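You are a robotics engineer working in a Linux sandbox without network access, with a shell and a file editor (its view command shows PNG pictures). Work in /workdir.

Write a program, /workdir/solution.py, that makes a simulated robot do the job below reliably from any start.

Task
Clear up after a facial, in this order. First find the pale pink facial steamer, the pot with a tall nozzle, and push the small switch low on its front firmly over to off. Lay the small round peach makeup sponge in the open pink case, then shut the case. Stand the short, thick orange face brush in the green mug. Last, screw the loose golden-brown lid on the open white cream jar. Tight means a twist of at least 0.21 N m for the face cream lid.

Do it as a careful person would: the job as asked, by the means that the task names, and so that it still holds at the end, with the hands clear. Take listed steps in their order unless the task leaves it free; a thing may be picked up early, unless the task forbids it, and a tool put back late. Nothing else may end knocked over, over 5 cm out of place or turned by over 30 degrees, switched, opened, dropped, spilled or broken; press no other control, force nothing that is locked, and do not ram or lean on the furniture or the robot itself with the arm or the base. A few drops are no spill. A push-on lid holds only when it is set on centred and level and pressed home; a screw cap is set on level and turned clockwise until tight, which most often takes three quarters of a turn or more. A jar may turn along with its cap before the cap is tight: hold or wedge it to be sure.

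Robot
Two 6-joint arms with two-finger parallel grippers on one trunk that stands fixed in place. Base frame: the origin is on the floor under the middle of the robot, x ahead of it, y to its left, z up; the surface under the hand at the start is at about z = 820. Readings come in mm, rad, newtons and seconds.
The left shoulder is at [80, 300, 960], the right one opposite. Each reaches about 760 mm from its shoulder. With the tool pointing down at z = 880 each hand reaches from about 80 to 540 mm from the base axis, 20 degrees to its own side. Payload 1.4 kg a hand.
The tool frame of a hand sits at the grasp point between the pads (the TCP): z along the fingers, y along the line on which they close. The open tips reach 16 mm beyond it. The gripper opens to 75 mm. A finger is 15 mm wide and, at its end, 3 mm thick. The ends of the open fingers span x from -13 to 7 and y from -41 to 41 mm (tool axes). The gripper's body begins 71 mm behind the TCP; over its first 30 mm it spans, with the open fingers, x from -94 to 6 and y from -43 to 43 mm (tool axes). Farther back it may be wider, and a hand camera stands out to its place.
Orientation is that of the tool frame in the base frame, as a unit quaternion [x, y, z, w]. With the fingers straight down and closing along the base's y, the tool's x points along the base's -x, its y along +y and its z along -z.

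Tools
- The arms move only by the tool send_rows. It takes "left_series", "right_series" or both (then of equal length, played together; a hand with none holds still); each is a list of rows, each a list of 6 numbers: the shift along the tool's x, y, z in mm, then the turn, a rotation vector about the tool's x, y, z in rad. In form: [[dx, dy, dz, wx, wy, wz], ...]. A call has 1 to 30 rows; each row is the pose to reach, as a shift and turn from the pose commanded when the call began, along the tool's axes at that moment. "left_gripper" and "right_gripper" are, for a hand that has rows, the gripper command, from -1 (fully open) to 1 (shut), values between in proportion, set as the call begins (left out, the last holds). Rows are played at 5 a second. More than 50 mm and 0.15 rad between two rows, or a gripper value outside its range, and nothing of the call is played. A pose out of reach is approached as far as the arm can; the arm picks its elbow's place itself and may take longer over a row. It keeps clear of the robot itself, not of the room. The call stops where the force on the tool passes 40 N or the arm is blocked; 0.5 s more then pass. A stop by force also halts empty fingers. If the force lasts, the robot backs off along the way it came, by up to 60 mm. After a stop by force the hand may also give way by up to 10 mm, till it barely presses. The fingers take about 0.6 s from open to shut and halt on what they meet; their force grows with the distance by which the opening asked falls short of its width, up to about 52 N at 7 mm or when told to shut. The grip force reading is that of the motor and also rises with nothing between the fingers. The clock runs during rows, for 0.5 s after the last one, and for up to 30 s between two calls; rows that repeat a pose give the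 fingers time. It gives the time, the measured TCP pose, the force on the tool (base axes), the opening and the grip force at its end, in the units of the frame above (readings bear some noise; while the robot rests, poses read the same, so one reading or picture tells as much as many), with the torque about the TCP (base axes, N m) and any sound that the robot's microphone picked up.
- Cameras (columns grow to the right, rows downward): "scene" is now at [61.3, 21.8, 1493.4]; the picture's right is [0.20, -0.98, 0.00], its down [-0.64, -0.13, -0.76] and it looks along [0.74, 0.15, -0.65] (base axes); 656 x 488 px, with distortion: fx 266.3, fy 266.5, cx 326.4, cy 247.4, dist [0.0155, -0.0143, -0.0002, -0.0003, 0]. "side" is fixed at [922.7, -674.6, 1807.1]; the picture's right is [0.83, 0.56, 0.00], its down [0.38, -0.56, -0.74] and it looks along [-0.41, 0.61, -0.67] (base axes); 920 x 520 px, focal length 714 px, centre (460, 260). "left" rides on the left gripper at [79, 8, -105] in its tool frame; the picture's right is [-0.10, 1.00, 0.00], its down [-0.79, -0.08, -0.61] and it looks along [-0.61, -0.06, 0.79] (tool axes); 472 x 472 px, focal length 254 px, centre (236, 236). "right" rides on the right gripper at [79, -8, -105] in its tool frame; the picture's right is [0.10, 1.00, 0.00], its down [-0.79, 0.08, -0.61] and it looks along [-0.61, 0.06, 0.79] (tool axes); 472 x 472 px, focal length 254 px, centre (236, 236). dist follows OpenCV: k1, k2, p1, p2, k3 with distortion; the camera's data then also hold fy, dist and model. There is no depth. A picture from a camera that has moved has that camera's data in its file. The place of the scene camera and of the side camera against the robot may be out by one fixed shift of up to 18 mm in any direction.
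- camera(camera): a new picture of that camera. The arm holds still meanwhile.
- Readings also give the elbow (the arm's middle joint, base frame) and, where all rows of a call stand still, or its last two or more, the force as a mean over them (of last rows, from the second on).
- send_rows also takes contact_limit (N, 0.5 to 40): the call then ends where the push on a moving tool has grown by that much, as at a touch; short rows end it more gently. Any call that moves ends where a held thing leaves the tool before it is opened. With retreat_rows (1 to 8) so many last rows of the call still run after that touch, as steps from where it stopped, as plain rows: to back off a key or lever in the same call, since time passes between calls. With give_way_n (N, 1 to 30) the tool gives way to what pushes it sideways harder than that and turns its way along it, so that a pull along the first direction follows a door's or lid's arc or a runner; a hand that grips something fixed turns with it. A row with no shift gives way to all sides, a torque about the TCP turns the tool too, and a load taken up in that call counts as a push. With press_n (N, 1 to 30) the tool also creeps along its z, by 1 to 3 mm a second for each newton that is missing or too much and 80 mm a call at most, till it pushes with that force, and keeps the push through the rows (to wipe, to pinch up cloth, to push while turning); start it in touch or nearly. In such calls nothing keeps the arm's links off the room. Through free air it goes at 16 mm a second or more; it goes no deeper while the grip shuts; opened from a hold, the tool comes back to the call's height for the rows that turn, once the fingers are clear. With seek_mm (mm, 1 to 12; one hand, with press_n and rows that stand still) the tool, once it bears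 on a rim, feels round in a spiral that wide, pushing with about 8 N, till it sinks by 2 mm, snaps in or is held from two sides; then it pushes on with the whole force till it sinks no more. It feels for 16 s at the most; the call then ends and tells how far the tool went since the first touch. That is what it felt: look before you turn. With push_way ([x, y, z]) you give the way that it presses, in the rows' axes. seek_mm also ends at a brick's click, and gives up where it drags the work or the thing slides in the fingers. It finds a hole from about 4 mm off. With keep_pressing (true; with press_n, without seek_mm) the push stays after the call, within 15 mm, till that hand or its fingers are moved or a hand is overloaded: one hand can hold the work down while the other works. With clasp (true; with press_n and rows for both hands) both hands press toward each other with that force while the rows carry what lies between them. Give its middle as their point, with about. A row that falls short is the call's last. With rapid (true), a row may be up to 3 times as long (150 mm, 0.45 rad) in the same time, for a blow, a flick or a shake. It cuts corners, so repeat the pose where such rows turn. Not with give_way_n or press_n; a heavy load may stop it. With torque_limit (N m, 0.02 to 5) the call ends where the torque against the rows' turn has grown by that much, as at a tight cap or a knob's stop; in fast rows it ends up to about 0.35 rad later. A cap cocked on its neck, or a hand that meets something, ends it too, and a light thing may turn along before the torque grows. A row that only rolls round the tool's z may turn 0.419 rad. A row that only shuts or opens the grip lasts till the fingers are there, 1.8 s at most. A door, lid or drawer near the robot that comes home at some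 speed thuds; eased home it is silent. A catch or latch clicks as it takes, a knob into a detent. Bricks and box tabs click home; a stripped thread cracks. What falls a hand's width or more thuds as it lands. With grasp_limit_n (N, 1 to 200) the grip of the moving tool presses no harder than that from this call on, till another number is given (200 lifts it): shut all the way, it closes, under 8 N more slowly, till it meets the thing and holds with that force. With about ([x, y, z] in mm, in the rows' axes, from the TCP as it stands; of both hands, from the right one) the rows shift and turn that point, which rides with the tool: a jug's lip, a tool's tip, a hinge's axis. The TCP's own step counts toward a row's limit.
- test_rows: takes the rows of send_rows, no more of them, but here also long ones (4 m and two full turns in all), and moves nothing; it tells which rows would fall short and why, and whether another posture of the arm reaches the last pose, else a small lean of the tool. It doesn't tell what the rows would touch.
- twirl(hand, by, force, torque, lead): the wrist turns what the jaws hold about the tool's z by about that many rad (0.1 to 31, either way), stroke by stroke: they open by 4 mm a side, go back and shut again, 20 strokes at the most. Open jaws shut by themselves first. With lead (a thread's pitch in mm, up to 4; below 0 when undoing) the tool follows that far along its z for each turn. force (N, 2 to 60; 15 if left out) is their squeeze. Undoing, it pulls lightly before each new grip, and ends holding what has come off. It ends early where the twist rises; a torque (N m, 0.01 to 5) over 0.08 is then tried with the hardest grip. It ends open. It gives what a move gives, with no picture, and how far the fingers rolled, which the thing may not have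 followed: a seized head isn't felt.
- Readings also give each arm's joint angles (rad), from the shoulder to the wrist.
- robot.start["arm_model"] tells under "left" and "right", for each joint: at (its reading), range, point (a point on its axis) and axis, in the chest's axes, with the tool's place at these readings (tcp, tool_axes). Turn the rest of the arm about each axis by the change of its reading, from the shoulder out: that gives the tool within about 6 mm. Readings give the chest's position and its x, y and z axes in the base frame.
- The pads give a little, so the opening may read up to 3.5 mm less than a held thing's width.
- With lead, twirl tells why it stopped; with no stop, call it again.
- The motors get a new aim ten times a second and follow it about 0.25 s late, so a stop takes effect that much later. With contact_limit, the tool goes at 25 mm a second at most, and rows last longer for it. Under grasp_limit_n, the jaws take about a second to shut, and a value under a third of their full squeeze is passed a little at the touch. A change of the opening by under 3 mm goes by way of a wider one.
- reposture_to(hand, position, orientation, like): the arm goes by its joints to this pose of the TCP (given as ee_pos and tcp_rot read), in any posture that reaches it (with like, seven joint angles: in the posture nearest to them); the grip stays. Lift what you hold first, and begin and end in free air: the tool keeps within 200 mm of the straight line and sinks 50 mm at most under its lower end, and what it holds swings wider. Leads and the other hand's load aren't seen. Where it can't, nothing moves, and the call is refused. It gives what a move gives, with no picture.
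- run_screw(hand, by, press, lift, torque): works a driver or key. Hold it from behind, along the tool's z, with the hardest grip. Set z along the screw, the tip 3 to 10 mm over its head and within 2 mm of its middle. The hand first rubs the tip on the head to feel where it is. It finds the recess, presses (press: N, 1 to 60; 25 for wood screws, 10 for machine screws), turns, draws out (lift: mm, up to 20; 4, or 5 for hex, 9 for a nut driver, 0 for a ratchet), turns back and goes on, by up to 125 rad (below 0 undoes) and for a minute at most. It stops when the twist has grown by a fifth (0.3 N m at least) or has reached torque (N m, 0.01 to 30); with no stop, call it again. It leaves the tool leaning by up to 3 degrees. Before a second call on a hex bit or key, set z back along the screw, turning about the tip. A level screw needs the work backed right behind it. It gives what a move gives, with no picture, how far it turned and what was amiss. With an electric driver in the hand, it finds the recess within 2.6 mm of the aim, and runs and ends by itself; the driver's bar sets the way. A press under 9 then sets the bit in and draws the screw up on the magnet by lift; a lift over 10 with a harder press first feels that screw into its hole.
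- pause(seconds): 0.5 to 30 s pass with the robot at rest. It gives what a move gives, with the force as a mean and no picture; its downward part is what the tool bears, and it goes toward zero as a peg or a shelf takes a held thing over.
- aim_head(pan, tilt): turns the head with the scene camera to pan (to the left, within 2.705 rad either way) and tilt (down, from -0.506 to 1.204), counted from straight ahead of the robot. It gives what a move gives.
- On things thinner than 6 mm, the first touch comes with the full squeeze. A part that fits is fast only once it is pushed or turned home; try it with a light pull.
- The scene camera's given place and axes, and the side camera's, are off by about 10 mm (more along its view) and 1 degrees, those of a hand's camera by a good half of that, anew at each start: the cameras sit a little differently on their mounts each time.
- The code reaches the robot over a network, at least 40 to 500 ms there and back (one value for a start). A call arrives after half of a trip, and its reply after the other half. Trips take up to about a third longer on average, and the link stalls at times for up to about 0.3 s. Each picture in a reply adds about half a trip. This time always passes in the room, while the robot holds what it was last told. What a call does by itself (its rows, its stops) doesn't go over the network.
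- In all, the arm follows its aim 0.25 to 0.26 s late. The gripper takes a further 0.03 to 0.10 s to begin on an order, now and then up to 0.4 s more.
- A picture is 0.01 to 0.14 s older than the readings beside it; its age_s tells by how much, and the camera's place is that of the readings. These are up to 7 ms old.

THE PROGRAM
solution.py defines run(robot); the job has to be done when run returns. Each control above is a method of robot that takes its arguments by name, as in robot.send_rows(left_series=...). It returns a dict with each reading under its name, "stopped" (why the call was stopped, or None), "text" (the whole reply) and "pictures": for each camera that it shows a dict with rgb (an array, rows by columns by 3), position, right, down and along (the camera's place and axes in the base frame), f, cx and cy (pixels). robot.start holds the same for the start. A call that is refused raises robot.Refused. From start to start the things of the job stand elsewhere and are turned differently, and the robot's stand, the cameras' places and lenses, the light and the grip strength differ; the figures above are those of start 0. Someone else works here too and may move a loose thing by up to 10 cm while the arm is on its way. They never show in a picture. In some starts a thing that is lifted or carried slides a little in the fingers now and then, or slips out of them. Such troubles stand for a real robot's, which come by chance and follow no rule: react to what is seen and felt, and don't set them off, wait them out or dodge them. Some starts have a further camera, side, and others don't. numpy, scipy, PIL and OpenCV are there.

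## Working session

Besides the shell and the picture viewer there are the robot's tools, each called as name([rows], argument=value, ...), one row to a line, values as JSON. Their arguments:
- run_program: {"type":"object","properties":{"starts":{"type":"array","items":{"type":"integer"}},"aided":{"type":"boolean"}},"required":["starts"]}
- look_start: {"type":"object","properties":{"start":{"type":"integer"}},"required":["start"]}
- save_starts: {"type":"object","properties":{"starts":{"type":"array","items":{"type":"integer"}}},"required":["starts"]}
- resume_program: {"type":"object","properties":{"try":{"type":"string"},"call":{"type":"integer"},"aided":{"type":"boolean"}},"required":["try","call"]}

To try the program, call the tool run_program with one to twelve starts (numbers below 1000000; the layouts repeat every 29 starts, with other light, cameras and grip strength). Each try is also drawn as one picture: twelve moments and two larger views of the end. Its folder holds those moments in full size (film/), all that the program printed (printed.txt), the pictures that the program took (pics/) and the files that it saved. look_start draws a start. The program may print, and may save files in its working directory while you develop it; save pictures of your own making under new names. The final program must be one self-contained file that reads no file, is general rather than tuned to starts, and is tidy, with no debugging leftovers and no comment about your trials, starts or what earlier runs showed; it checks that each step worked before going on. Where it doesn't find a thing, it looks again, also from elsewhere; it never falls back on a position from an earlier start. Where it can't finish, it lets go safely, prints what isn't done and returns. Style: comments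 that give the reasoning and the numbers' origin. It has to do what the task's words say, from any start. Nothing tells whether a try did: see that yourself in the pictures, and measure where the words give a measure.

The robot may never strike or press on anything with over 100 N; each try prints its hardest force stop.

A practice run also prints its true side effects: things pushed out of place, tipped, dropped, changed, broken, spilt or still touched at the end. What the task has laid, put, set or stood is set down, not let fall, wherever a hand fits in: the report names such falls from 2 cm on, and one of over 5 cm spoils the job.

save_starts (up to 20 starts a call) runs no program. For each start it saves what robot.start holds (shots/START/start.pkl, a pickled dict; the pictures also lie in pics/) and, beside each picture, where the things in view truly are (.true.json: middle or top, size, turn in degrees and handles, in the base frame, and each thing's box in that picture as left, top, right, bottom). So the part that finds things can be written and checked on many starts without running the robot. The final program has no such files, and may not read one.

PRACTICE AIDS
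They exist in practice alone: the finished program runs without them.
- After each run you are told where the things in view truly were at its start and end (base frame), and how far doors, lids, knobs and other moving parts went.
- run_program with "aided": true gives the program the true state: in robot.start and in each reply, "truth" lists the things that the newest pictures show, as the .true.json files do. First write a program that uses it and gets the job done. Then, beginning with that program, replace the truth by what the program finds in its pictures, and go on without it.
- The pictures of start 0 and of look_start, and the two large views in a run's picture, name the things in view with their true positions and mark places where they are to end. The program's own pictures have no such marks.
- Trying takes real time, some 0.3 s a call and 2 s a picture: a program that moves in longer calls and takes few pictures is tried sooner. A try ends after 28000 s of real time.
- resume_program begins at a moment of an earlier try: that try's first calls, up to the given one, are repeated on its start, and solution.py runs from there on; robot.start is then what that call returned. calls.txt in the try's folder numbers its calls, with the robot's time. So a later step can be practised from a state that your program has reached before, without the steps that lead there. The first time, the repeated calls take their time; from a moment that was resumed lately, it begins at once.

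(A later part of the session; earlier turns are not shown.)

View /workdir/runs/046_start339/film.png

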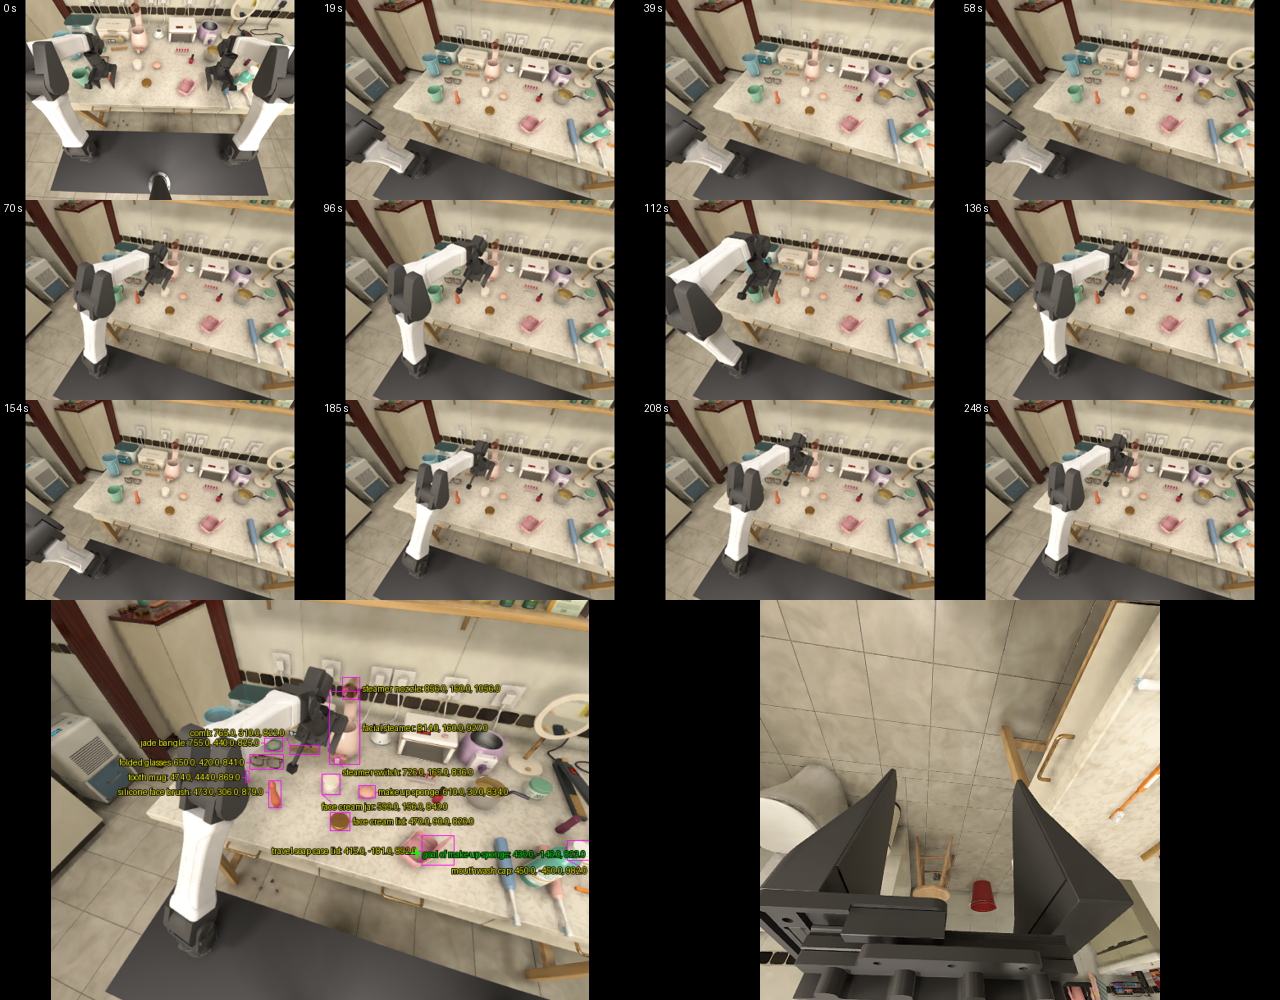

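```bash
cd /workdir; cat src/c_view.py src/d_find.py
```

```text
# ---------------------------------------------------------------------------------------------------- pictures

# Colours relative to the counter's, on the plane of log(R/G) and log(G/B), where shade makes no difference:
# hue and its tolerance in degrees, least and greatest saturation, least brightness.  They were read off the
# things' pixels, and the tolerances span both their lit and their shaded sides.
COLOURS = {
    "sponge": (20, 22, 0.11, 0.55, 0.35), "brush": (26, 19, 0.36, 9, 0.2), "lid": (68, 26, 0.24, 9, 0.1),
    "mug": (163, 32, 0.13, 9, 0.15), "case": (-20, 24, 0.11, 1.2, 0.2), "pot": (-5, 50, 0.05, 0.7, 0.3),
    "switch": (14, 24, 0.19, 0.8, 0.2), "jar": (0, 999, -1, 0.13, 0.5),
}


def ramp(value, width):
    """A soft step from 0 to 1."""
    return np.clip(0.5 + value / width, 0, 1)


def blur(image, sigma):
    return cv2.GaussianBlur(image, (0, 0), sigma)


def sample(image, pixels):
    pixels = np.asarray(pixels, np.float32)
    flat = pixels.reshape(len(pixels), -1, 2)
    values = cv2.remap(image, flat[..., 0], flat[..., 1], cv2.INTER_LINEAR, borderMode=cv2.BORDER_REPLICATE)
    return values.reshape(pixels.shape[:-1] + image.shape[2:])


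def paint(image, polygon, value=1):
    cv2.fillPoly(image, [np.round(np.clip(polygon, -9e3, 9e3) * 8).astype(np.int32)], value, shift=3)


def grown(mask, pixels):
    return cv2.dilate(mask, cv2.getStructuringElement(cv2.MORPH_ELLIPSE, (2 * pixels + 1,) * 2))


def summit(before, at, after):
    """Where between three samples a peak really lies."""
    return np.clip(0.5 * (before - after) / np.minimum(before - 2 * at + after, -1e-9), -0.5, 0.5)


def camera_pose(picture):
    axes = np.array([picture["right"], picture["down"], picture["along"]]).T
    return np.array(picture["position"], float), Rotation.from_matrix(axes).as_matrix()


class View:
    """A picture with its lens.  `eye` is the camera's place and axes, `blind` marks the robot's own gripper."""

    def __init__(self, picture):
        self.rgb = picture["rgb"].astype(np.float32)
        self.size = np.array(self.rgb.shape[1::-1])
        self.focal = np.array([picture["f"], picture.get("fy", picture["f"])])
        self.centre = np.array([picture["cx"], picture["cy"]]) - 0.5  # counted from the first pixel's middle
        self.distortion = np.array(picture.get("dist", np.zeros(5)), float)
        self.eye = camera_pose(picture)
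        self.blind = np.zeros(self.rgb.shape[:2], np.uint8)

    def project(self, points, eye=None):
        position, axes = eye or self.eye
        local = (np.asarray(points, float) - position) @ axes
        flat = local[..., :2] / np.maximum(local[..., 2:], 5.0)
        r2 = np.minimum((flat * flat).sum(-1, keepdims=True), 2.5)  # the lens formula holds only inside the picture
        return flat * (1 + r2 * (self.distortion[0] + r2 * self.distortion[1])) * self.focal + self.centre

    def cast(self, pixel, height):
        """The point at a given height that a pixel shows."""
        flat = (np.reshape(pixel, (1, 1, 2)) - self.centre) / self.focal
        ray = self.eye[1] @ np.append(cv2.undistortPoints(flat, np.eye(3), self.distortion), 1)
        return self.eye[0] + ray * (height - self.eye[0][2]) / min(ray[2], -1e-3)

    def shows(self, pixels, hidden):
        within = (pixels > 3).all(-1) & (pixels < self.size - 4).all(-1)
        column, row = np.moveaxis(np.clip(np.round(pixels), 0, self.size - 1).astype(int), -1, 0)
        return within & (hidden[row, column] == 0)

    def balance(self, tints):
        """Take out the camera's colour cast, by what is seen of the grey counter within the arms' reach.

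        The cast stays the same from picture to picture, so the median of the camera's `tints` so far is used.
        """
        x, y = grid(np.arange(350, 700, 7), np.arange(-250, 520, 7))
        spots = self.project(np.column_stack([x, y, np.full(len(x), TABLE)]))
        spots = spots[self.shows(spots, self.blind)]
        seen = 4 + (sample(self.rgb, spots) if len(spots) > 100 else self.rgb[self.blind == 0])
        seen = seen[seen[:, 1] >= np.percentile(seen[:, 1], 30)]
        fair = seen[seen.max(1) < max(255, np.percentile(seen.max(1), 3))]  # a burnt-out pixel has lost its tint
        tints.append(np.median(fair / fair[:, 1:2], axis=0) if len(fair) > 20 else np.ones(3))
        level = (self.rgb + 4) / (np.median(tints, axis=0) * np.median(seen[:, 1])).astype(np.float32)
        level = blur(np.where(self.rgb > 252, level.max(-1, keepdims=True), level), 0.8)
        red, green, blue = np.moveaxis(level, -1, 0)
        a, b = np.log(red / green), np.log(green / blue)
        self.hue, self.saturation, self.light = np.arctan2(b, a) / DEG, np.hypot(a, b), level.max(-1)
        # Shadows have edges of brightness only, so colour differences are given more weight.
        self.contrast = np.dstack([level.mean(-1), 2.5 * (red - green), 2.5 * (green - blue)])

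    def colour(self, name):
        """How well each pixel has a thing's colour, from 0 to 1."""
        hue, spread, low, high, dark = COLOURS[name]
        off = abs((self.hue - hue + 180) % 360 - 180)
        return (ramp(spread - off, 10) * ramp(self.saturation - low, 0.05) * ramp(high - self.saturation, 0.06)
                * ramp(self.light - dark, 0.1)).astype(np.float32)
# ------------------------------------------------------------------------------------------- matching outlines

LAYERED = ("jar", "switch")  # their first parts show against the later ones; other things show as one patch
# How far a fit may stray from its first guess.  Height and tilt are left some freedom because the camera's own
# pose is not yet exact.
FREEDOM = np.array([30, 30, 8, 0.03, 0.03, 0.3, 0.08])
FAR_EDGE = 790.0  # no hand gets at a loose thing farther ahead than this
NUDGE = np.array([0.1, 0.1, 0.1, 0.002, 0.002, 0.002, 0.002])  # steps for numerical slopes, well under a pixel


def hulls(view, name, pose):
    return [cv2.convexHull(view.project(part).astype(np.float32))[:, 0] for part in shape(name, pose)]


def silhouette(view, name, pose, corner, size):
    patch = np.zeros(size[::-1], np.float32)
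    for index, hull in list(enumerate(hulls(view, name, pose)))[::-1]:
        paint(patch, hull - corner, float(name != "switch" or index > 0))  # the white rocker is a hole in its box
    return patch


class Sighting:
    """Points on a thing's expected outline, each with the nearest fitting edge in the picture."""

    def __init__(self, view, name, pose, hidden, colour, reach):
        self.view, self.name, self.pose, self.overlap = view, name, pose, 0.0
        self.trace(hidden)
        self.weight = np.zeros(len(self.pixels))
        if len(self.pixels):
            self.snap(colour, reach)

    def trace(self, hidden):
        parts = [self.view.project(part).astype(np.float32) for part in shape(self.name, self.pose)]
        rings = [cv2.convexHull(part, returnPoints=False).ravel() for part in parts]
        first, rows = 0, []
        for index, (part, ring) in enumerate(zip(parts, rings)):
            side = part[np.roll(ring, -1)] - part[ring]
            run = np.append(0, np.cumsum(norm(side)))
            at = np.arange(0.5, run[-1], max(1.5, run[-1] / 90))
            k = np.searchsorted(run, at) - 1
            share = (at - run[k]) / (run[k + 1] - run[k])
            pixels = part[ring[k]] + share[:, None] * side[k]
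            keep = self.view.shows(pixels, hidden)
            for other in range(index if self.name in LAYERED else len(parts)):
                if other != index:
                    hull = parts[other][rings[other]]
                    keep &= np.array([cv2.pointPolygonTest(hull, p.tolist(), True) < -0.7 for p in pixels], bool)
            sign = np.full(len(k), -1 if self.name == "switch" and index == 0 else 1)
            outward = unit(side[k][:, ::-1] * [1, -1]) * sign[:, None]
            rows.append(np.column_stack([first + ring[k], first + np.roll(ring, -1)[k], share, pixels, outward])[keep])
            first += len(part)
        rows = np.vstack(rows)
        self.ends, self.share = rows[:, :2].astype(int), rows[:, 2:3]
        self.pixels, self.normals = rows[:, 3:5], rows[:, 5:]

    def snap(self, colour, reach):
        """Move each point along its normal to the sharpest edge that has the thing's colour on its inner side."""
        steps = np.arange(-reach - 3, reach + 3.1, 0.5)
        lines = self.pixels[:, None] + steps[:, None] * self.normals[:, None]
        aside = self.normals[:, None, ::-1] * [1, -1]
        profile = sum(sample(self.view.contrast, lines + k * aside) for k in (-1, 0, 1)) / 3
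        slope = norm(profile[:, 6:-4] - profile[:, 4:-6])
        peak = (slope[:, 1:-1] >= slope[:, :-2]) & (slope[:, 1:-1] > slope[:, 2:])
        along = sample(colour, lines)
        inner, outer = (along[:, :-12] + along[:, 3:-9]) / 2, along[:, 12:]
        fits = inner if self.name == "jar" else np.clip(inner - outer, 0, 1)  # the jar is as grey as the counter
        score = peak * slope[:, 1:-1] * fits * np.exp(-0.5 * (steps[6:-6] / reach) ** 2)
        rows, best = np.arange(len(score)), score.argmax(1)
        shift = steps[best + 6] + 0.5 * summit(*(slope[rows, best + k] for k in range(3)))
        self.pixels = self.pixels + shift[:, None] * self.normals
        self.weight = np.clip(score[rows, best] / 0.02 - 0.3, 0, 1)  # the counter's mottling stays under 0.01

    def points(self, pose):
        corners = np.vstack(shape(self.name, pose))
        return corners[self.ends[:, 0]] * (1 - self.share) + corners[self.ends[:, 1]] * self.share

    def misses(self, pose, eye=None):
        return ((self.view.project(self.points(pose), eye) - self.pixels) * self.normals).sum(-1)

    def slopes(self, pose, eye=None):
        base = self.misses(pose, eye)
        return np.column_stack([(self.misses(pose + d, eye) - base) / d.sum() for d in np.diag(NUDGE)])

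    def trust(self, misses, scale=0.7):
        return self.weight / (1 + (misses / scale) ** 2) ** 2

    def settle(self, guess, freedom, scale):
        J = self.slopes(self.pose) * freedom
        for _ in range(3):
            misses = self.misses(self.pose)
            w = self.trust(misses, scale)
            step = np.linalg.solve(J.T @ (J * w[:, None]) + np.eye(7),
                                   -J.T @ (w * misses) - (self.pose - guess) / freedom)
            self.pose = self.pose + step * freedom

    @property
    def support(self):
        """The share of the visible outline that lies on edges."""
        return (self.weight * (abs(self.misses(self.pose)) < 1.0)).mean() if len(self.weight) >= 12 else 0.0


def fit(view, name, guess, hidden, colour, freedom=FREEDOM):
    pose = guess
    for reach in (2, 2, 1.5) if name == "jar" else (7, 4, 2.5, 2):
        sighting = Sighting(view, name, pose, hidden, colour, reach)
        if sighting.weight.sum() < 8:
            return None
        sighting.settle(guess, freedom, reach / 2)
        pose = sighting.pose
    sighting.overlap = sighting.support if name == "jar" else slide(view, name, pose, hidden, colour, 0)[0]
    return sighting


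def middle(name, pose):
    return place([0, 0, HEIGHT[name] / 2], pose)


def slide(view, name, pose, hidden, colour, reach):
    """Slide a thing's silhouette over the picture to where it best covers its colour: the overlap and the pose."""
    ring = np.vstack(hulls(view, name, pose))
    corner = np.floor(ring.min(0)).astype(int) - 5
    size = np.ceil(ring.max(0)).astype(int) + 6 - corner
    if size.max() > 700:
        return 0.0, pose
    patch = silhouette(view, name, pose, corner, size)
    around = grown(patch, 4)
    window = tuple(map(int, size + 2 * reach))
    shift = np.float32([[1, 0, reach - corner[0]], [0, 1, reach - corner[1]]])
    seen = cv2.warpAffine((hidden == 0).astype(np.float32), shift, window)
    found = cv2.warpAffine(colour, shift, window) * seen
    both, expected, present = (cv2.matchTemplate(a, b, cv2.TM_CCORR) for a, b in
                               ((found, patch), (seen, patch), (found, around)))
    overlap = 2 * both / (np.maximum(expected, 0.3 * patch.sum()) + present + 5)
    row, column = np.unravel_index(overlap.argmax(), overlap.shape)
    centre = middle(name, pose)
    moved = pose.copy()
    moved[:3] += view.cast(view.project(centre) + [column - reach, row - reach], centre[2]) - centre
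    return float(overlap.max()), moved


def patches(view, name, near, radius, colour):
    """Poses at which patches of a thing's colour and of about its size lie."""
    _, _, stats, centres = cv2.connectedComponentsWithStats((colour > 0.5).astype(np.uint8))
    found = []
    for area, pixel in zip(stats[1:, cv2.CC_STAT_AREA], centres[1:]):
        if area < 25:
            continue
        pose, centre = near.copy(), np.vstack(shape(name, near)).mean(0)
        pose[:3] += view.cast(pixel, centre[2]) - centre
        if norm(pose[:2] - near[:2]) < radius:
            ratio = area / (1 + max(map(cv2.contourArea, hulls(view, name, pose))))
            if 0.15 < ratio < 8:
                found.append((abs(math.log(ratio)), pose))
    return [pose for _, pose in sorted(found, key=lambda item: item[0])[:12]]


def rims(view, near, radius, hidden, colour):
    """Poses at which the jar's outlines lie on edges: it has no colour to be found by."""
    gx, gy = (cv2.Sobel(view.contrast[..., 0], cv2.CV_32F, *d) / 8 * (hidden == 0) for d in ((1, 0), (0, 1)))
    slope, found = np.dstack([gx, gy]), []
    tile = 50.0  # within this much the outline keeps its form
    count = math.ceil(radius / tile - 0.5)
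    for offset in np.column_stack(grid(*[np.arange(-count, count + 1) * tile] * 2)):
        pose = near + np.append(offset, np.zeros(5))
        shown = view.shows(view.project(middle("jar", pose)), view.blind * 0)
        if norm(offset) > radius + tile / 2 or not shown or not plausible(view, "jar", pose):
            continue
        outline = Sighting(view, "jar", pose, view.blind * 0, colour, 1)
        if len(outline.ends) < 20:
            continue
        step = np.clip(norm(pose[:3] - view.eye[0]) / view.focal[0], 1.0, 2.5)
        shifts = np.column_stack(grid(*[np.arange(-tile / 2, tile / 2, step)] * 2, [0.0]))
        pixels, normals = view.project(outline.points(pose)[::2] + shifts[:, None]), outline.normals[::2]
        g = sample(slope, pixels)
        across, along = abs((g * normals).sum(-1)), abs((g * normals[:, ::-1] * [1, -1]).sum(-1))
        score = np.clip((across - 1.5 * along) / 0.02, -0.3, 1).mean(1)
        score *= sample(colour, pixels - 3 * normals).mean(1) ** 2
        for _ in range(3):  # its nested rings also match one another
            best = shifts[score.argmax()]
            found.append((score.max(), pose + np.append(best, np.zeros(4))))
            score[norm(shifts - best) < 3] = 0
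    return [pose for _, pose in sorted(found, key=lambda item: -item[0])[:5]]


def attitudes(name, pose):
    """The ways in which a thing can have come to rest at a place."""
    turns = np.arange(0, 360, 15) * DEG
    if name == "case":
        return [np.array([*pose[:5], turn, pose[6]]) for turn in turns]
    if name == "brush":
        centre = middle(name, pose)
        return [standing(*centre[:2])] + [
            np.array([*(centre - heading(turn) * HEIGHT[name] / 2)[:2], TABLE + 15.5, 0, 92 * DEG, turn, 0])
            for turn in turns]
    return [pose]


def plausible(view, name, pose):
    """Whether a thing can be at a pose: a loose one lies within reach, the switch sits on the pale pink pot."""
    if name != "switch":
        return pose[0] < FAR_EDGE
    pot = np.zeros_like(view.blind)
    paint(pot, cv2.convexHull(view.project(place(POT, pose)).astype(np.float32))[:, 0])
    pot = pot > view.blind
    return view.colour("pot")[pot].sum() > 0.2 * pot.sum()


def merit(sighting):
    """From 0 to 2.  A lying brush can look like a standing one, which is the likelier."""
    return sighting.overlap + sighting.support - 0.1 * lying(sighting.pose) if sighting else 0.0


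def find(view, name, near, radius, hidden, turned=False, freedom=FREEDOM, support=0.4):
    """The best sighting of a thing within a radius of a pose, or None.  With `turned` any attitude is tried.

    A thing in full view overlaps its colour by 0.8 or more and has most of its outline on edges.  The limits here
    are lower, so that one that is partly hidden or in deep shade still passes.
    """
    colour = view.colour(name) * (hidden == 0)
    if name == "jar":
        guesses = rims(view, near, radius, hidden, colour)
    else:
        seeds = [near] + patches(view, name, near, radius, colour)
        seeds = [pose for seed in seeds for pose in (attitudes(name, seed) if turned else [seed])]
        slid = sorted((slide(view, name, pose, hidden, colour, 25) for pose in seeds), key=lambda item: -item[0])
        slid = [(overlap, pose) for overlap, pose in slid if overlap > 0.4 and plausible(view, name, pose)]
        best = slid[:4 if turned else 2] + [item for item in slid if not lying(item[1])][:1]
        guesses = [pose for overlap, pose in best if overlap > slid[0][0] - 0.1]
    sightings = [fit(view, name, guess, hidden, colour, freedom) for guess in guesses]
    sightings = [s for s in sightings if s and s.overlap > 0.55 and s.support > support
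                 and norm((middle(name, s.pose) - middle(name, near))[:2]) < radius]
    return max(sightings, key=merit, default=None)


def counter_edge(view, eye):
    """How far ahead the counter begins: where the picture, followed toward the robot, first turns darker."""
    x, y = np.meshgrid(np.arange(480, 200, -3), np.arange(-100, 450, 10))
    profile = np.median(sample(view.light, view.project(np.stack([x, y, np.full(x.shape, TABLE)], -1), eye)), axis=0)
    return x[0, 4 + np.argmax(profile[4:] < 0.92 * profile[:-4])]


# The outline of one finger as its camera sees it, in the tool frame with the jaws shut; fitted to pictures.
FINGER = np.array([[5, 31, -66], [7, 6.6, -12.5], [7, 1.5, 16], [7, 0, 16], [-4, 0, 15], [-41, 0, -30], [-80, 0, -66]])
PALM = np.array([[12, -90, -59], [12, 90, -59], [50, 90, -110], [50, -90, -110]])


def finger(width, side):
    return (FINGER + [0, width / 2, 0]) * [1, side, 1]


def fingertip(view, mount, width, side):
    """Where a fingertip is in the picture, to within 30 px of where the mount puts it; None if it is unclear."""
    outline = view.project(finger(width, side), mount)
    corner = np.round(outline[2]).astype(int) - [14, 8]
    fine = np.ones((128, 116), np.float32)
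    paint(fine, (outline - corner + 0.5) * 4 - 0.5, 0)
    template = blur(cv2.resize(fine, (29, 32), interpolation=cv2.INTER_AREA), 0.9)
    x, y = corner - 30
    light = view.rgb[y:y + 92, x:x + 89].max(-1)
    match = cv2.matchTemplate(np.minimum(light, np.median(light[:60])), template, cv2.TM_CCOEFF_NORMED)
    row, column = np.add(np.unravel_index(match[1:-1, 1:-1].argmax(), (59, 59)), 1)
    shift = [column + summit(*match[row, column - 1:column + 2]), row + summit(*match[row - 1:row + 2, column])]
    return outline[2] + shift - 30 if match[row, column] > 0.93 else None
```

```bash
cd /workdir; cat src/b_shapes.py src/e_belief.py; sed -n 1,110p src/j_steps.py; cat dev/mont.py dev/full.py build.sh
```

```text
# ------------------------------------------------------------------------------------------------------ shapes
# A thing's pose is seven numbers: its foot (x, y, z), two tilts, its turn, and the angle of its hinged part.
# Its shape is a list of convex parts.  The sizes were measured in close pictures.

SPONGE_R, SPONGE_H = 26.8, 27.5
CASE_L, CASE_W, CASE_H = 50.0, 34.0, 35.5  # half length, half width, height; the hinge is on its +y side
HINGE = np.array([0.0, 34.0, 38.0])
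BRUSH = [(0, 10.5), (5, 12.3), (27, 15.5), (40, 13.8), (71, 8.0), (81, 8.3), (103, 10.6), (112, 6.1), (118, 1.8)]
MUG_R, MUG_H = 38.0, 98.0
JAR_R, JAR_H, NECK_R = 30.0, 46.2, 26.7
LID_R, LID_H = 29.9, 13.0
SUNK = 38.0  # the lid's lower edge above the counter once its skirt is over the neck; on the rim it is at JAR_H
PIVOT = np.array([0.0, 0.0, 16.0])  # the steamer's frame sits under its rocker's axle, x pointing into the pot
ROCKER = 9 * DEG  # it leans back by this much while on, and forward while off
CIRCLE = heading(np.linspace(0, 2 * math.pi, 48, endpoint=False))


def lathe(profile):
    """Points on a body of revolution, from (height, radius) pairs."""
    return np.vstack([r * CIRCLE + z * UP for z, r in profile])


def rounded_box(low, high, radius):
    corners = np.stack(grid(*zip(np.add(low, radius), np.subtract(high, radius))), -1)
    ball = lathe([(math.sin(a), math.cos(a)) for a in np.linspace(-1.57, 1.57, 5)])[::4]
    return (corners[:, None] + ball * radius).reshape(-1, 3)


def case_ring(z, inset=0.0, corner=16.5):
    return np.sign(CIRCLE + 1e-9) * [CASE_L - corner, CASE_W - corner, 0] + CIRCLE * (corner - inset) + z * UP


POT = lathe([(2, 53), (20, 57.5), (45, 57), (80, 54), (113, 44)]) + [82.5, -5.3, 0]
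PARTS = {
    "sponge": [lathe([(SPONGE_H / 2 * (1 + np.sign(a) * abs(math.sin(a)) ** 1.1), SPONGE_R * math.cos(a) ** 1.1)
                      for a in np.linspace(-1.5, 1.5, 15)])],
    "brush": [lathe(BRUSH[:5]), lathe(BRUSH[4:6]), lathe(BRUSH[5:])],
    "mug": [lathe([(0, 32.5), (3, 34), (MUG_H, MUG_R)])],
    "lid": [lathe([(0, LID_R), (10.3, LID_R), (11.6, LID_R - 0.4), (LID_H, 26)])],
    "jar": [lathe([(JAR_H, NECK_R)]), lathe([(36, NECK_R), (JAR_H, NECK_R)]),
            lathe([(0, 27.5), (4, JAR_R), (31, JAR_R), (35, 28)])],
    "case": [np.vstack([case_ring(0, 5.4), case_ring(6), case_ring(CASE_H)]),
             np.vstack([case_ring(36, 0.5), case_ring(40.2, 0.5)])],
    "switch": [rounded_box([-4, -10, 6], [1, 10, 25], 0.8), rounded_box([3, -34.7, -0.5], [30.5, 24, 28.5], 5)],
}
HEIGHT = {"sponge": SPONGE_H, "brush": 118, "mug": MUG_H, "lid": LID_H, "jar": JAR_H, "case": 60, "switch": 30}


def attitude(pose):
    return about_z(pose[5]) @ rot([pose[3], pose[4], 0])


def lying(pose):
    return bool(abs(pose[4]) > 1)


def place(points, pose):
    return pose[:3] + np.asarray(points, float) @ attitude(pose).T


def swung(points, angle):
    """Points of the shut case lid, in the case's frame, once it stands open by an angle."""
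    return HINGE + (np.asarray(points, float) - HINGE) @ rot([-angle, 0, 0]).T


def shape(name, pose):
    parts = list(PARTS[name])
    if name == "case":
        parts[1] = swung(parts[1], pose[6])
    if name == "switch":
        parts[0] = PIVOT + (parts[0] - PIVOT) @ rot([0, pose[6], 0]).T
    foot, axes = pose[:3], attitude(pose)
    return [foot + part @ axes.T for part in parts]


def standing(x, y, turn=0.0, hinge=0.0):
    return np.array([x, y, TABLE, 0.0, 0.0, turn, hinge])

# ------------------------------------------------------------------------------------------------------ belief

ON_COUNTER = np.array([40, 40, 0.4, 0.004, 0.004, 0.5, 0.03])  # the spread of a pose that was just found
SHOVED = np.array([60, 60, 0, 0, 0, 0.6, 0.3])  # what another person's hand can do to it
GRAZED = np.array([2, 2, 0, 0, 0, 0.02, 0.1])  # what a finger that works close by can do to it


class Belief:
    """A Kalman filter over named blocks of numbers: the things' poses and the errors of arms and cameras."""

    def __init__(self):
        self.slots, self.mean, self.covariance = {}, np.zeros(0), np.zeros((0, 0))

    def __contains__(self, name):
        return name in self.slots

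    def __getitem__(self, name):
        return self.mean[self.slots[name]]

    def spread(self, name):
        return np.sqrt(np.diag(self.covariance)[self.slots[name]])

    def put(self, name, value, spread):
        if name not in self:
            self.slots[name] = len(self.mean) + np.arange(len(value))
            self.mean, self.covariance = np.pad(self.mean, (0, len(value))), np.pad(self.covariance, (0, len(value)))
        self.fade(name, 0, spread)
        self.mean[self.slots[name]] = value

    def fade(self, name, keep, spread):
        """Shrink a block toward zero by the factor `keep`, and add fresh uncertainty."""
        slot, factor = self.slots[name], np.ones(len(self.mean))
        factor[slot] = keep
        self.mean, self.covariance = self.mean * factor, self.covariance * np.outer(factor, factor)
        self.covariance[slot, slot] += np.square(spread) + 1e-12

    def solve(self, slopes, misses, loose=()):
        """Weigh misses of unit variance against the belief: the new mean and covariance, and the surprise."""
        root = np.linalg.cholesky(self.covariance + 1e-12 * np.eye(len(self.mean)))
        for name in loose:
            root = np.hstack([root, np.eye(len(root))[:, self.slots[name]] * SHOVED])
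        A = slopes @ root
        inverse = np.linalg.inv(np.eye(A.shape[1]) + A.T @ A)
        z = -inverse @ A.T @ misses
        return self.mean + root @ z, root @ inverse @ root.T, z @ z + norm(misses + A @ z) ** 2

    def measure(self, name, misses_of):
        """Learn from misses (in units of their noise) that depend on one block alone."""
        value, misses = self[name], misses_of(self[name])
        slopes = np.zeros((len(misses), len(self.mean)))
        slopes[:, self.slots[name]] = np.column_stack([misses_of(value + d) - misses
                                                       for d in 1e-4 * np.eye(len(value))]) / 1e-4
        self.mean, self.covariance, _ = self.solve(slopes, misses)

    def linearise(self, at, camera, eye_of, sightings):
        errors = at[self.slots[camera]]
        eye, others = eye_of(errors), [eye_of(errors + d) for d in 1e-4 * np.eye(len(errors))]
        rows = []
        for s in sightings:
            pose = at[self.slots[s.name]]
            points, misses, slopes = s.points(pose), s.misses(pose, eye), np.zeros((len(s.pixels), len(at)))
            pixels = np.array([s.view.project(points, other) for other in others]) - s.view.project(points, eye)
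            slopes[:, self.slots[camera]] = (pixels * s.normals).sum(-1).T / 1e-4
            slopes[:, self.slots[s.name]] = s.slopes(pose, eye)
            # Neighbouring edge points err together: an outline counts as ten points, each good to 0.3 px and
            # 0.3 mm, and as a whole it may look 0.3 px too fat or thin.
            noise = math.hypot(0.3, 0.3 * s.view.focal[0] / norm(points.mean(0) - eye[0]))
            weight = s.trust(s.misses(s.pose))
            weight = np.sqrt(weight * min(1, 10 / weight.sum())) / noise
            row = np.column_stack([slopes, misses + slopes @ (self.mean - at)]) * weight[:, None]
            share = 1 - 1 / math.sqrt(1 + (0.3 * norm(weight)) ** 2)
            rows.append(row - share * np.outer(unit(weight), unit(weight) @ row))
        rows = np.vstack(rows)
        return rows[:, :-1], rows[:, -1]

    def absorb(self, camera, eye_of, sightings, sure):
        """Learn from one picture's sightings, and return those that were believed.

        One that does not agree with the rest means that its thing was moved, if it is among the `sure` ones.
        """
        if not sightings:
            return []
        at, moved = self.mean.copy(), []
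        for s in sightings:
            at[self.slots[s.name]] = s.pose
        system = self.linearise(at, camera, eye_of, sightings)
        while len(moved) < len(sightings):
            surprise, name = min((self.solve(*system, moved + [s.name])[2], s.name)
                                 for s in sightings if s.name not in moved)
            if self.solve(*system, moved)[2] - surprise < 20:  # chance gives about 3
                break
            if name not in sure:
                return self.absorb(camera, eye_of, [s for s in sightings if s.name != name], sure)
            moved.append(name)
        system = self.linearise(self.solve(*system, moved)[0], camera, eye_of, sightings)
        self.mean, self.covariance, _ = self.solve(*system, moved)
        return sightings
# ------------------------------------------------------------------------------------------------- the steamer

def plan_switch(bench, height):
    """The fingers lie one above the other, the lower tip on the counter and the upper one at a height."""
    azimuth, lean, roll, rise = grid(np.arange(-60, 61, 7.5) * DEG, np.arange(30, 62, 3) * DEG, [-90 * DEG, 90 * DEG],
                                     [0.5, 1.5, 4])
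    pose = bench["switch"]
    R = about_z(pose[5]) @ tool_axes(azimuth, lean, roll)
    inward = heading(pose[5])
    out = 55 * unit(np.outer(rise, UP) - inward - R[:, :, 2])
    cost = 3 * (1 - R[:, :, 2] @ inward) + 0.1 * rise
    p = place([-7, 0, 0], pose) + height / 2 * UP - R @ TIP
    obstacles = bench.obstacles("switch") + solids("switch", pose)[1:]
    return min((plan_contact(arm, p, R, out, cost, 8, obstacles, 6, 24, TABLE - 24) for arm in bench.arms),
               key=lambda plan: plan.cost)


def switch_off(bench):
    """Push the rocker's lower half, which stands out while it is on, till it clicks over.

    It has to be met 7 to 10 mm above the counter, or the steamer slides away first.  The stretched arm cannot hold
    a height that well, so the lower finger glides on the counter and the gap between the fingers sets the height.
    """
    bench.need("switch")
    height = (8.3, 9.3, 7.8)[bench.tries % 3]
    plan = approach(bench, "switch", lambda: plan_switch(bench, height), 12, stops=(1.0, 0.55))
    arm, inward, arm.heard = plan.arm, heading(bench["switch"][5]), ""
    face = aimed(bench, plan, "switch")

    def depth():
        return (arm.pose()[0] - face) @ inward

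    arm.jaws(height / abs(plan.R[2, 1]) - 6)  # each fingertip is 3 mm thick
    arm.settle(face - 10 * inward + 6 * UP, plan.R, 3.0)
    arm.play([(face - 10 * inward, plan.R)] * 4, push=np.outer([1, 2, 2.5, 2.5], -UP))
    force = 2.0  # against the friction of the counter and the joints; it grows whenever the tip lags
    while "click" not in arm.heard and depth() < 7 and force < 20:  # the rocker's edge travels 3 mm
        was = depth()
        with suppress(Trouble):  # at this stretch the joints' friction alone can read as a force stop
            arm.play([(face + (was + step) * inward, plan.R) for step in (1, 2, 3)], push=force * inward - 2.5 * UP)
        force += 1.5 * (depth() < was + 2)
    clicked = "click" in arm.heard  # one that comes later is the rocker falling back
    arm.play([(face + (-12 * inward + 8 * UP) * share, plan.R) for share in (0, 0.5, 1)])
    arm.line(face + plan.out, plan.R)
    arm.rebase()
    # A picture checks the ear: a fit that starts from the right state stays within 3 degrees of it.
    angle = -ROCKER if clicked else ROCKER
    bench.belief.put("switch", np.append(bench["switch"][:6], angle), ON_COUNTER)
    bench.look(arm, "switch")
    sighting = find(bench.view, "switch", np.append(bench["switch"][:6], angle), 20, bench.view.blind)
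    if clicked == bool(sighting and abs(sighting.pose[6] - angle) > 5 * DEG):
        raise Trouble("the switch did not go over to off")


# ----------------------------------------------------------------------------------------- the sponge and case

def plan_sponge_drop(bench, arm, grip):
    """The fingers hardly fit into the case beside the sponge, so it may be let go tilted or a little above the floor.

    The longest fall allowed, 35 mm, stays clear of the 50 mm that count as a drop.
    """
    R, tilt = uprights(grip, orientations(np.arange(-30, 61, 6), np.arange(-30, 31, 10))[0], 35 * DEG)
    k, fall = grid(np.arange(len(R)), [1.0, 9, 17, 26, 35])
    R, tilt = R[k], tilt[k]
    height = 3 + fall + np.hypot(SPONGE_R * np.sin(tilt), SPONGE_H / 2 * np.cos(tilt))
    p = bench["case"][:3] + np.outer(height, UP) - R @ grip.point(SPONGE_H / 2)
    cost = (tilt / (25 * DEG)) ** 2 + (fall / 14) ** 2
    return plan_contact(arm, p, R, np.outer(np.maximum(48 - fall, 22), UP), cost, 58, bench.obstacles("sponge"), 2, 8)


def pat(bench, spot):
    """Press lightly on a spot over the case with the shut fingertips."""
    R = orientations(np.arange(-20, 56, 5), np.arange(-30, 31, 15))[0]
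    plan = min((plan_contact(arm, spot - 6 * UP - R @ TIP, R, np.tile(45 * UP, (len(R), 1)), 1 + R[:, 2, 2], 0,
                             bench.obstacles(), 1, 8) for arm in bench.arms), key=lambda plan: plan.cost)
    if plan.cost == np.inf:
        raise Trouble("there is no way to get a finger at the sponge")
    bench.travel(plan.arm, plan.p + plan.out, plan.R, 0)
    plan.arm.settle(plan.p + 12 * UP, plan.R, 2.0)
    plan.arm.play([(plan.p, plan.R)] * 4, push=np.outer([1, 2, 3, 4], -UP))
    plan.arm.line(plan.p + plan.out, plan.R, 10)


def sponge_inside(bench):
    """Whether the sponge is seen to lie in the case, below its rim.  If it is caught on the rim, it is patted in."""
    for _ in range(4):
        bench.belief.fade("case", 1, GRAZED)
        bench.look(bench.inspect(middle("case", bench["case"]), 90), "case")
        view, case = bench.view, bench["case"]
        walls = np.zeros_like(view.blind)
        paint(walls, hulls(view, "case", case)[0])
        paint(walls, view.project(place(case_ring(CASE_H, 4), case)), 0)
        if (view.eye[0] - place(HINGE, case)) @ attitude(case)[:, 1] > 0:  # seen from behind its lid
            paint(walls, hulls(view, "case", case)[1])
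        sighting = find(view, "sponge", np.append(case[:3] + 3 * UP, np.zeros(4)), 40, view.blind | walls,
                        freedom=np.array([30, 30, 15, 0.2, 0.2, 0.01, 0.01]))
        if not sighting:
            return False
        top = max(shape("sponge", sighting.pose)[0], key=lambda point: point[2])
        if top[2] < TABLE + CASE_H + 2:
            return True
        inner = np.array([CASE_L - 16, CASE_W - 16, 60])
        pat(bench, place(np.clip((top - case[:3]) @ attitude(case), -inner, inner), case))
    raise Trouble("the sponge stays on the case's rim")


def stow_sponge(bench):
    bench.need("case")
    if "sponge" in bench.known or not sponge_inside(bench):
        bench.need("sponge")
import sys,cv2,numpy as np,glob,os
def mont(files,out,cols=4,scale=1.0):
    ims=[]
    for f in files:
        im=cv2.imread(f) if isinstance(f,str) else f.copy()
        if scale!=1: im=cv2.resize(im,None,fx=scale,fy=scale,interpolation=cv2.INTER_AREA if scale<1 else cv2.INTER_CUBIC)
        if isinstance(f,str): cv2.putText(im,os.path.basename(f)[:-4],(5,18),0,0.6,(0,0,255),2)
        ims.append(im)
    h=max(i.shape[0] for i in ims); w=max(i.shape[1] for i in ims)
    rows=(len(ims)+cols-1)//cols
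    M=np.zeros((rows*h,cols*w,3),np.uint8)
    for k,im in enumerate(ims): M[k//cols*h:k//cols*h+im.shape[0],k%cols*w:k%cols*w+im.shape[1]]=im
    cv2.imwrite(out,M)
if __name__=='__main__':
    mont(sys.argv[3:],'v/a.png',int(sys.argv[1]),float(sys.argv[2]))
run = _wrap(run)
#!/bin/bash
# usage: build.sh [dev files...]  (no arguments: the final program)
cd /workdir
python3 - "$@" <<'P'
import glob,sys
parts=[open(f).read().strip('\n') for f in sorted(glob.glob('src/[a-z]_*.py'))]
if sys.argv[1:]: parts+=[open('dev/wrap.py').read()]+[open(f).read() for f in sys.argv[1:]]
open('solution.py','w').write('\n\n\n'.join(parts)+'\n')
P
python3 -c "import ast;ast.parse(open('solution.py').read())"
```

```bash
cd /workdir; python3 dev/mont.py 4 0.8 $(ls runs/046_start339/pics/*_left.png | tail -n +2)
```

```text
(no output)
```

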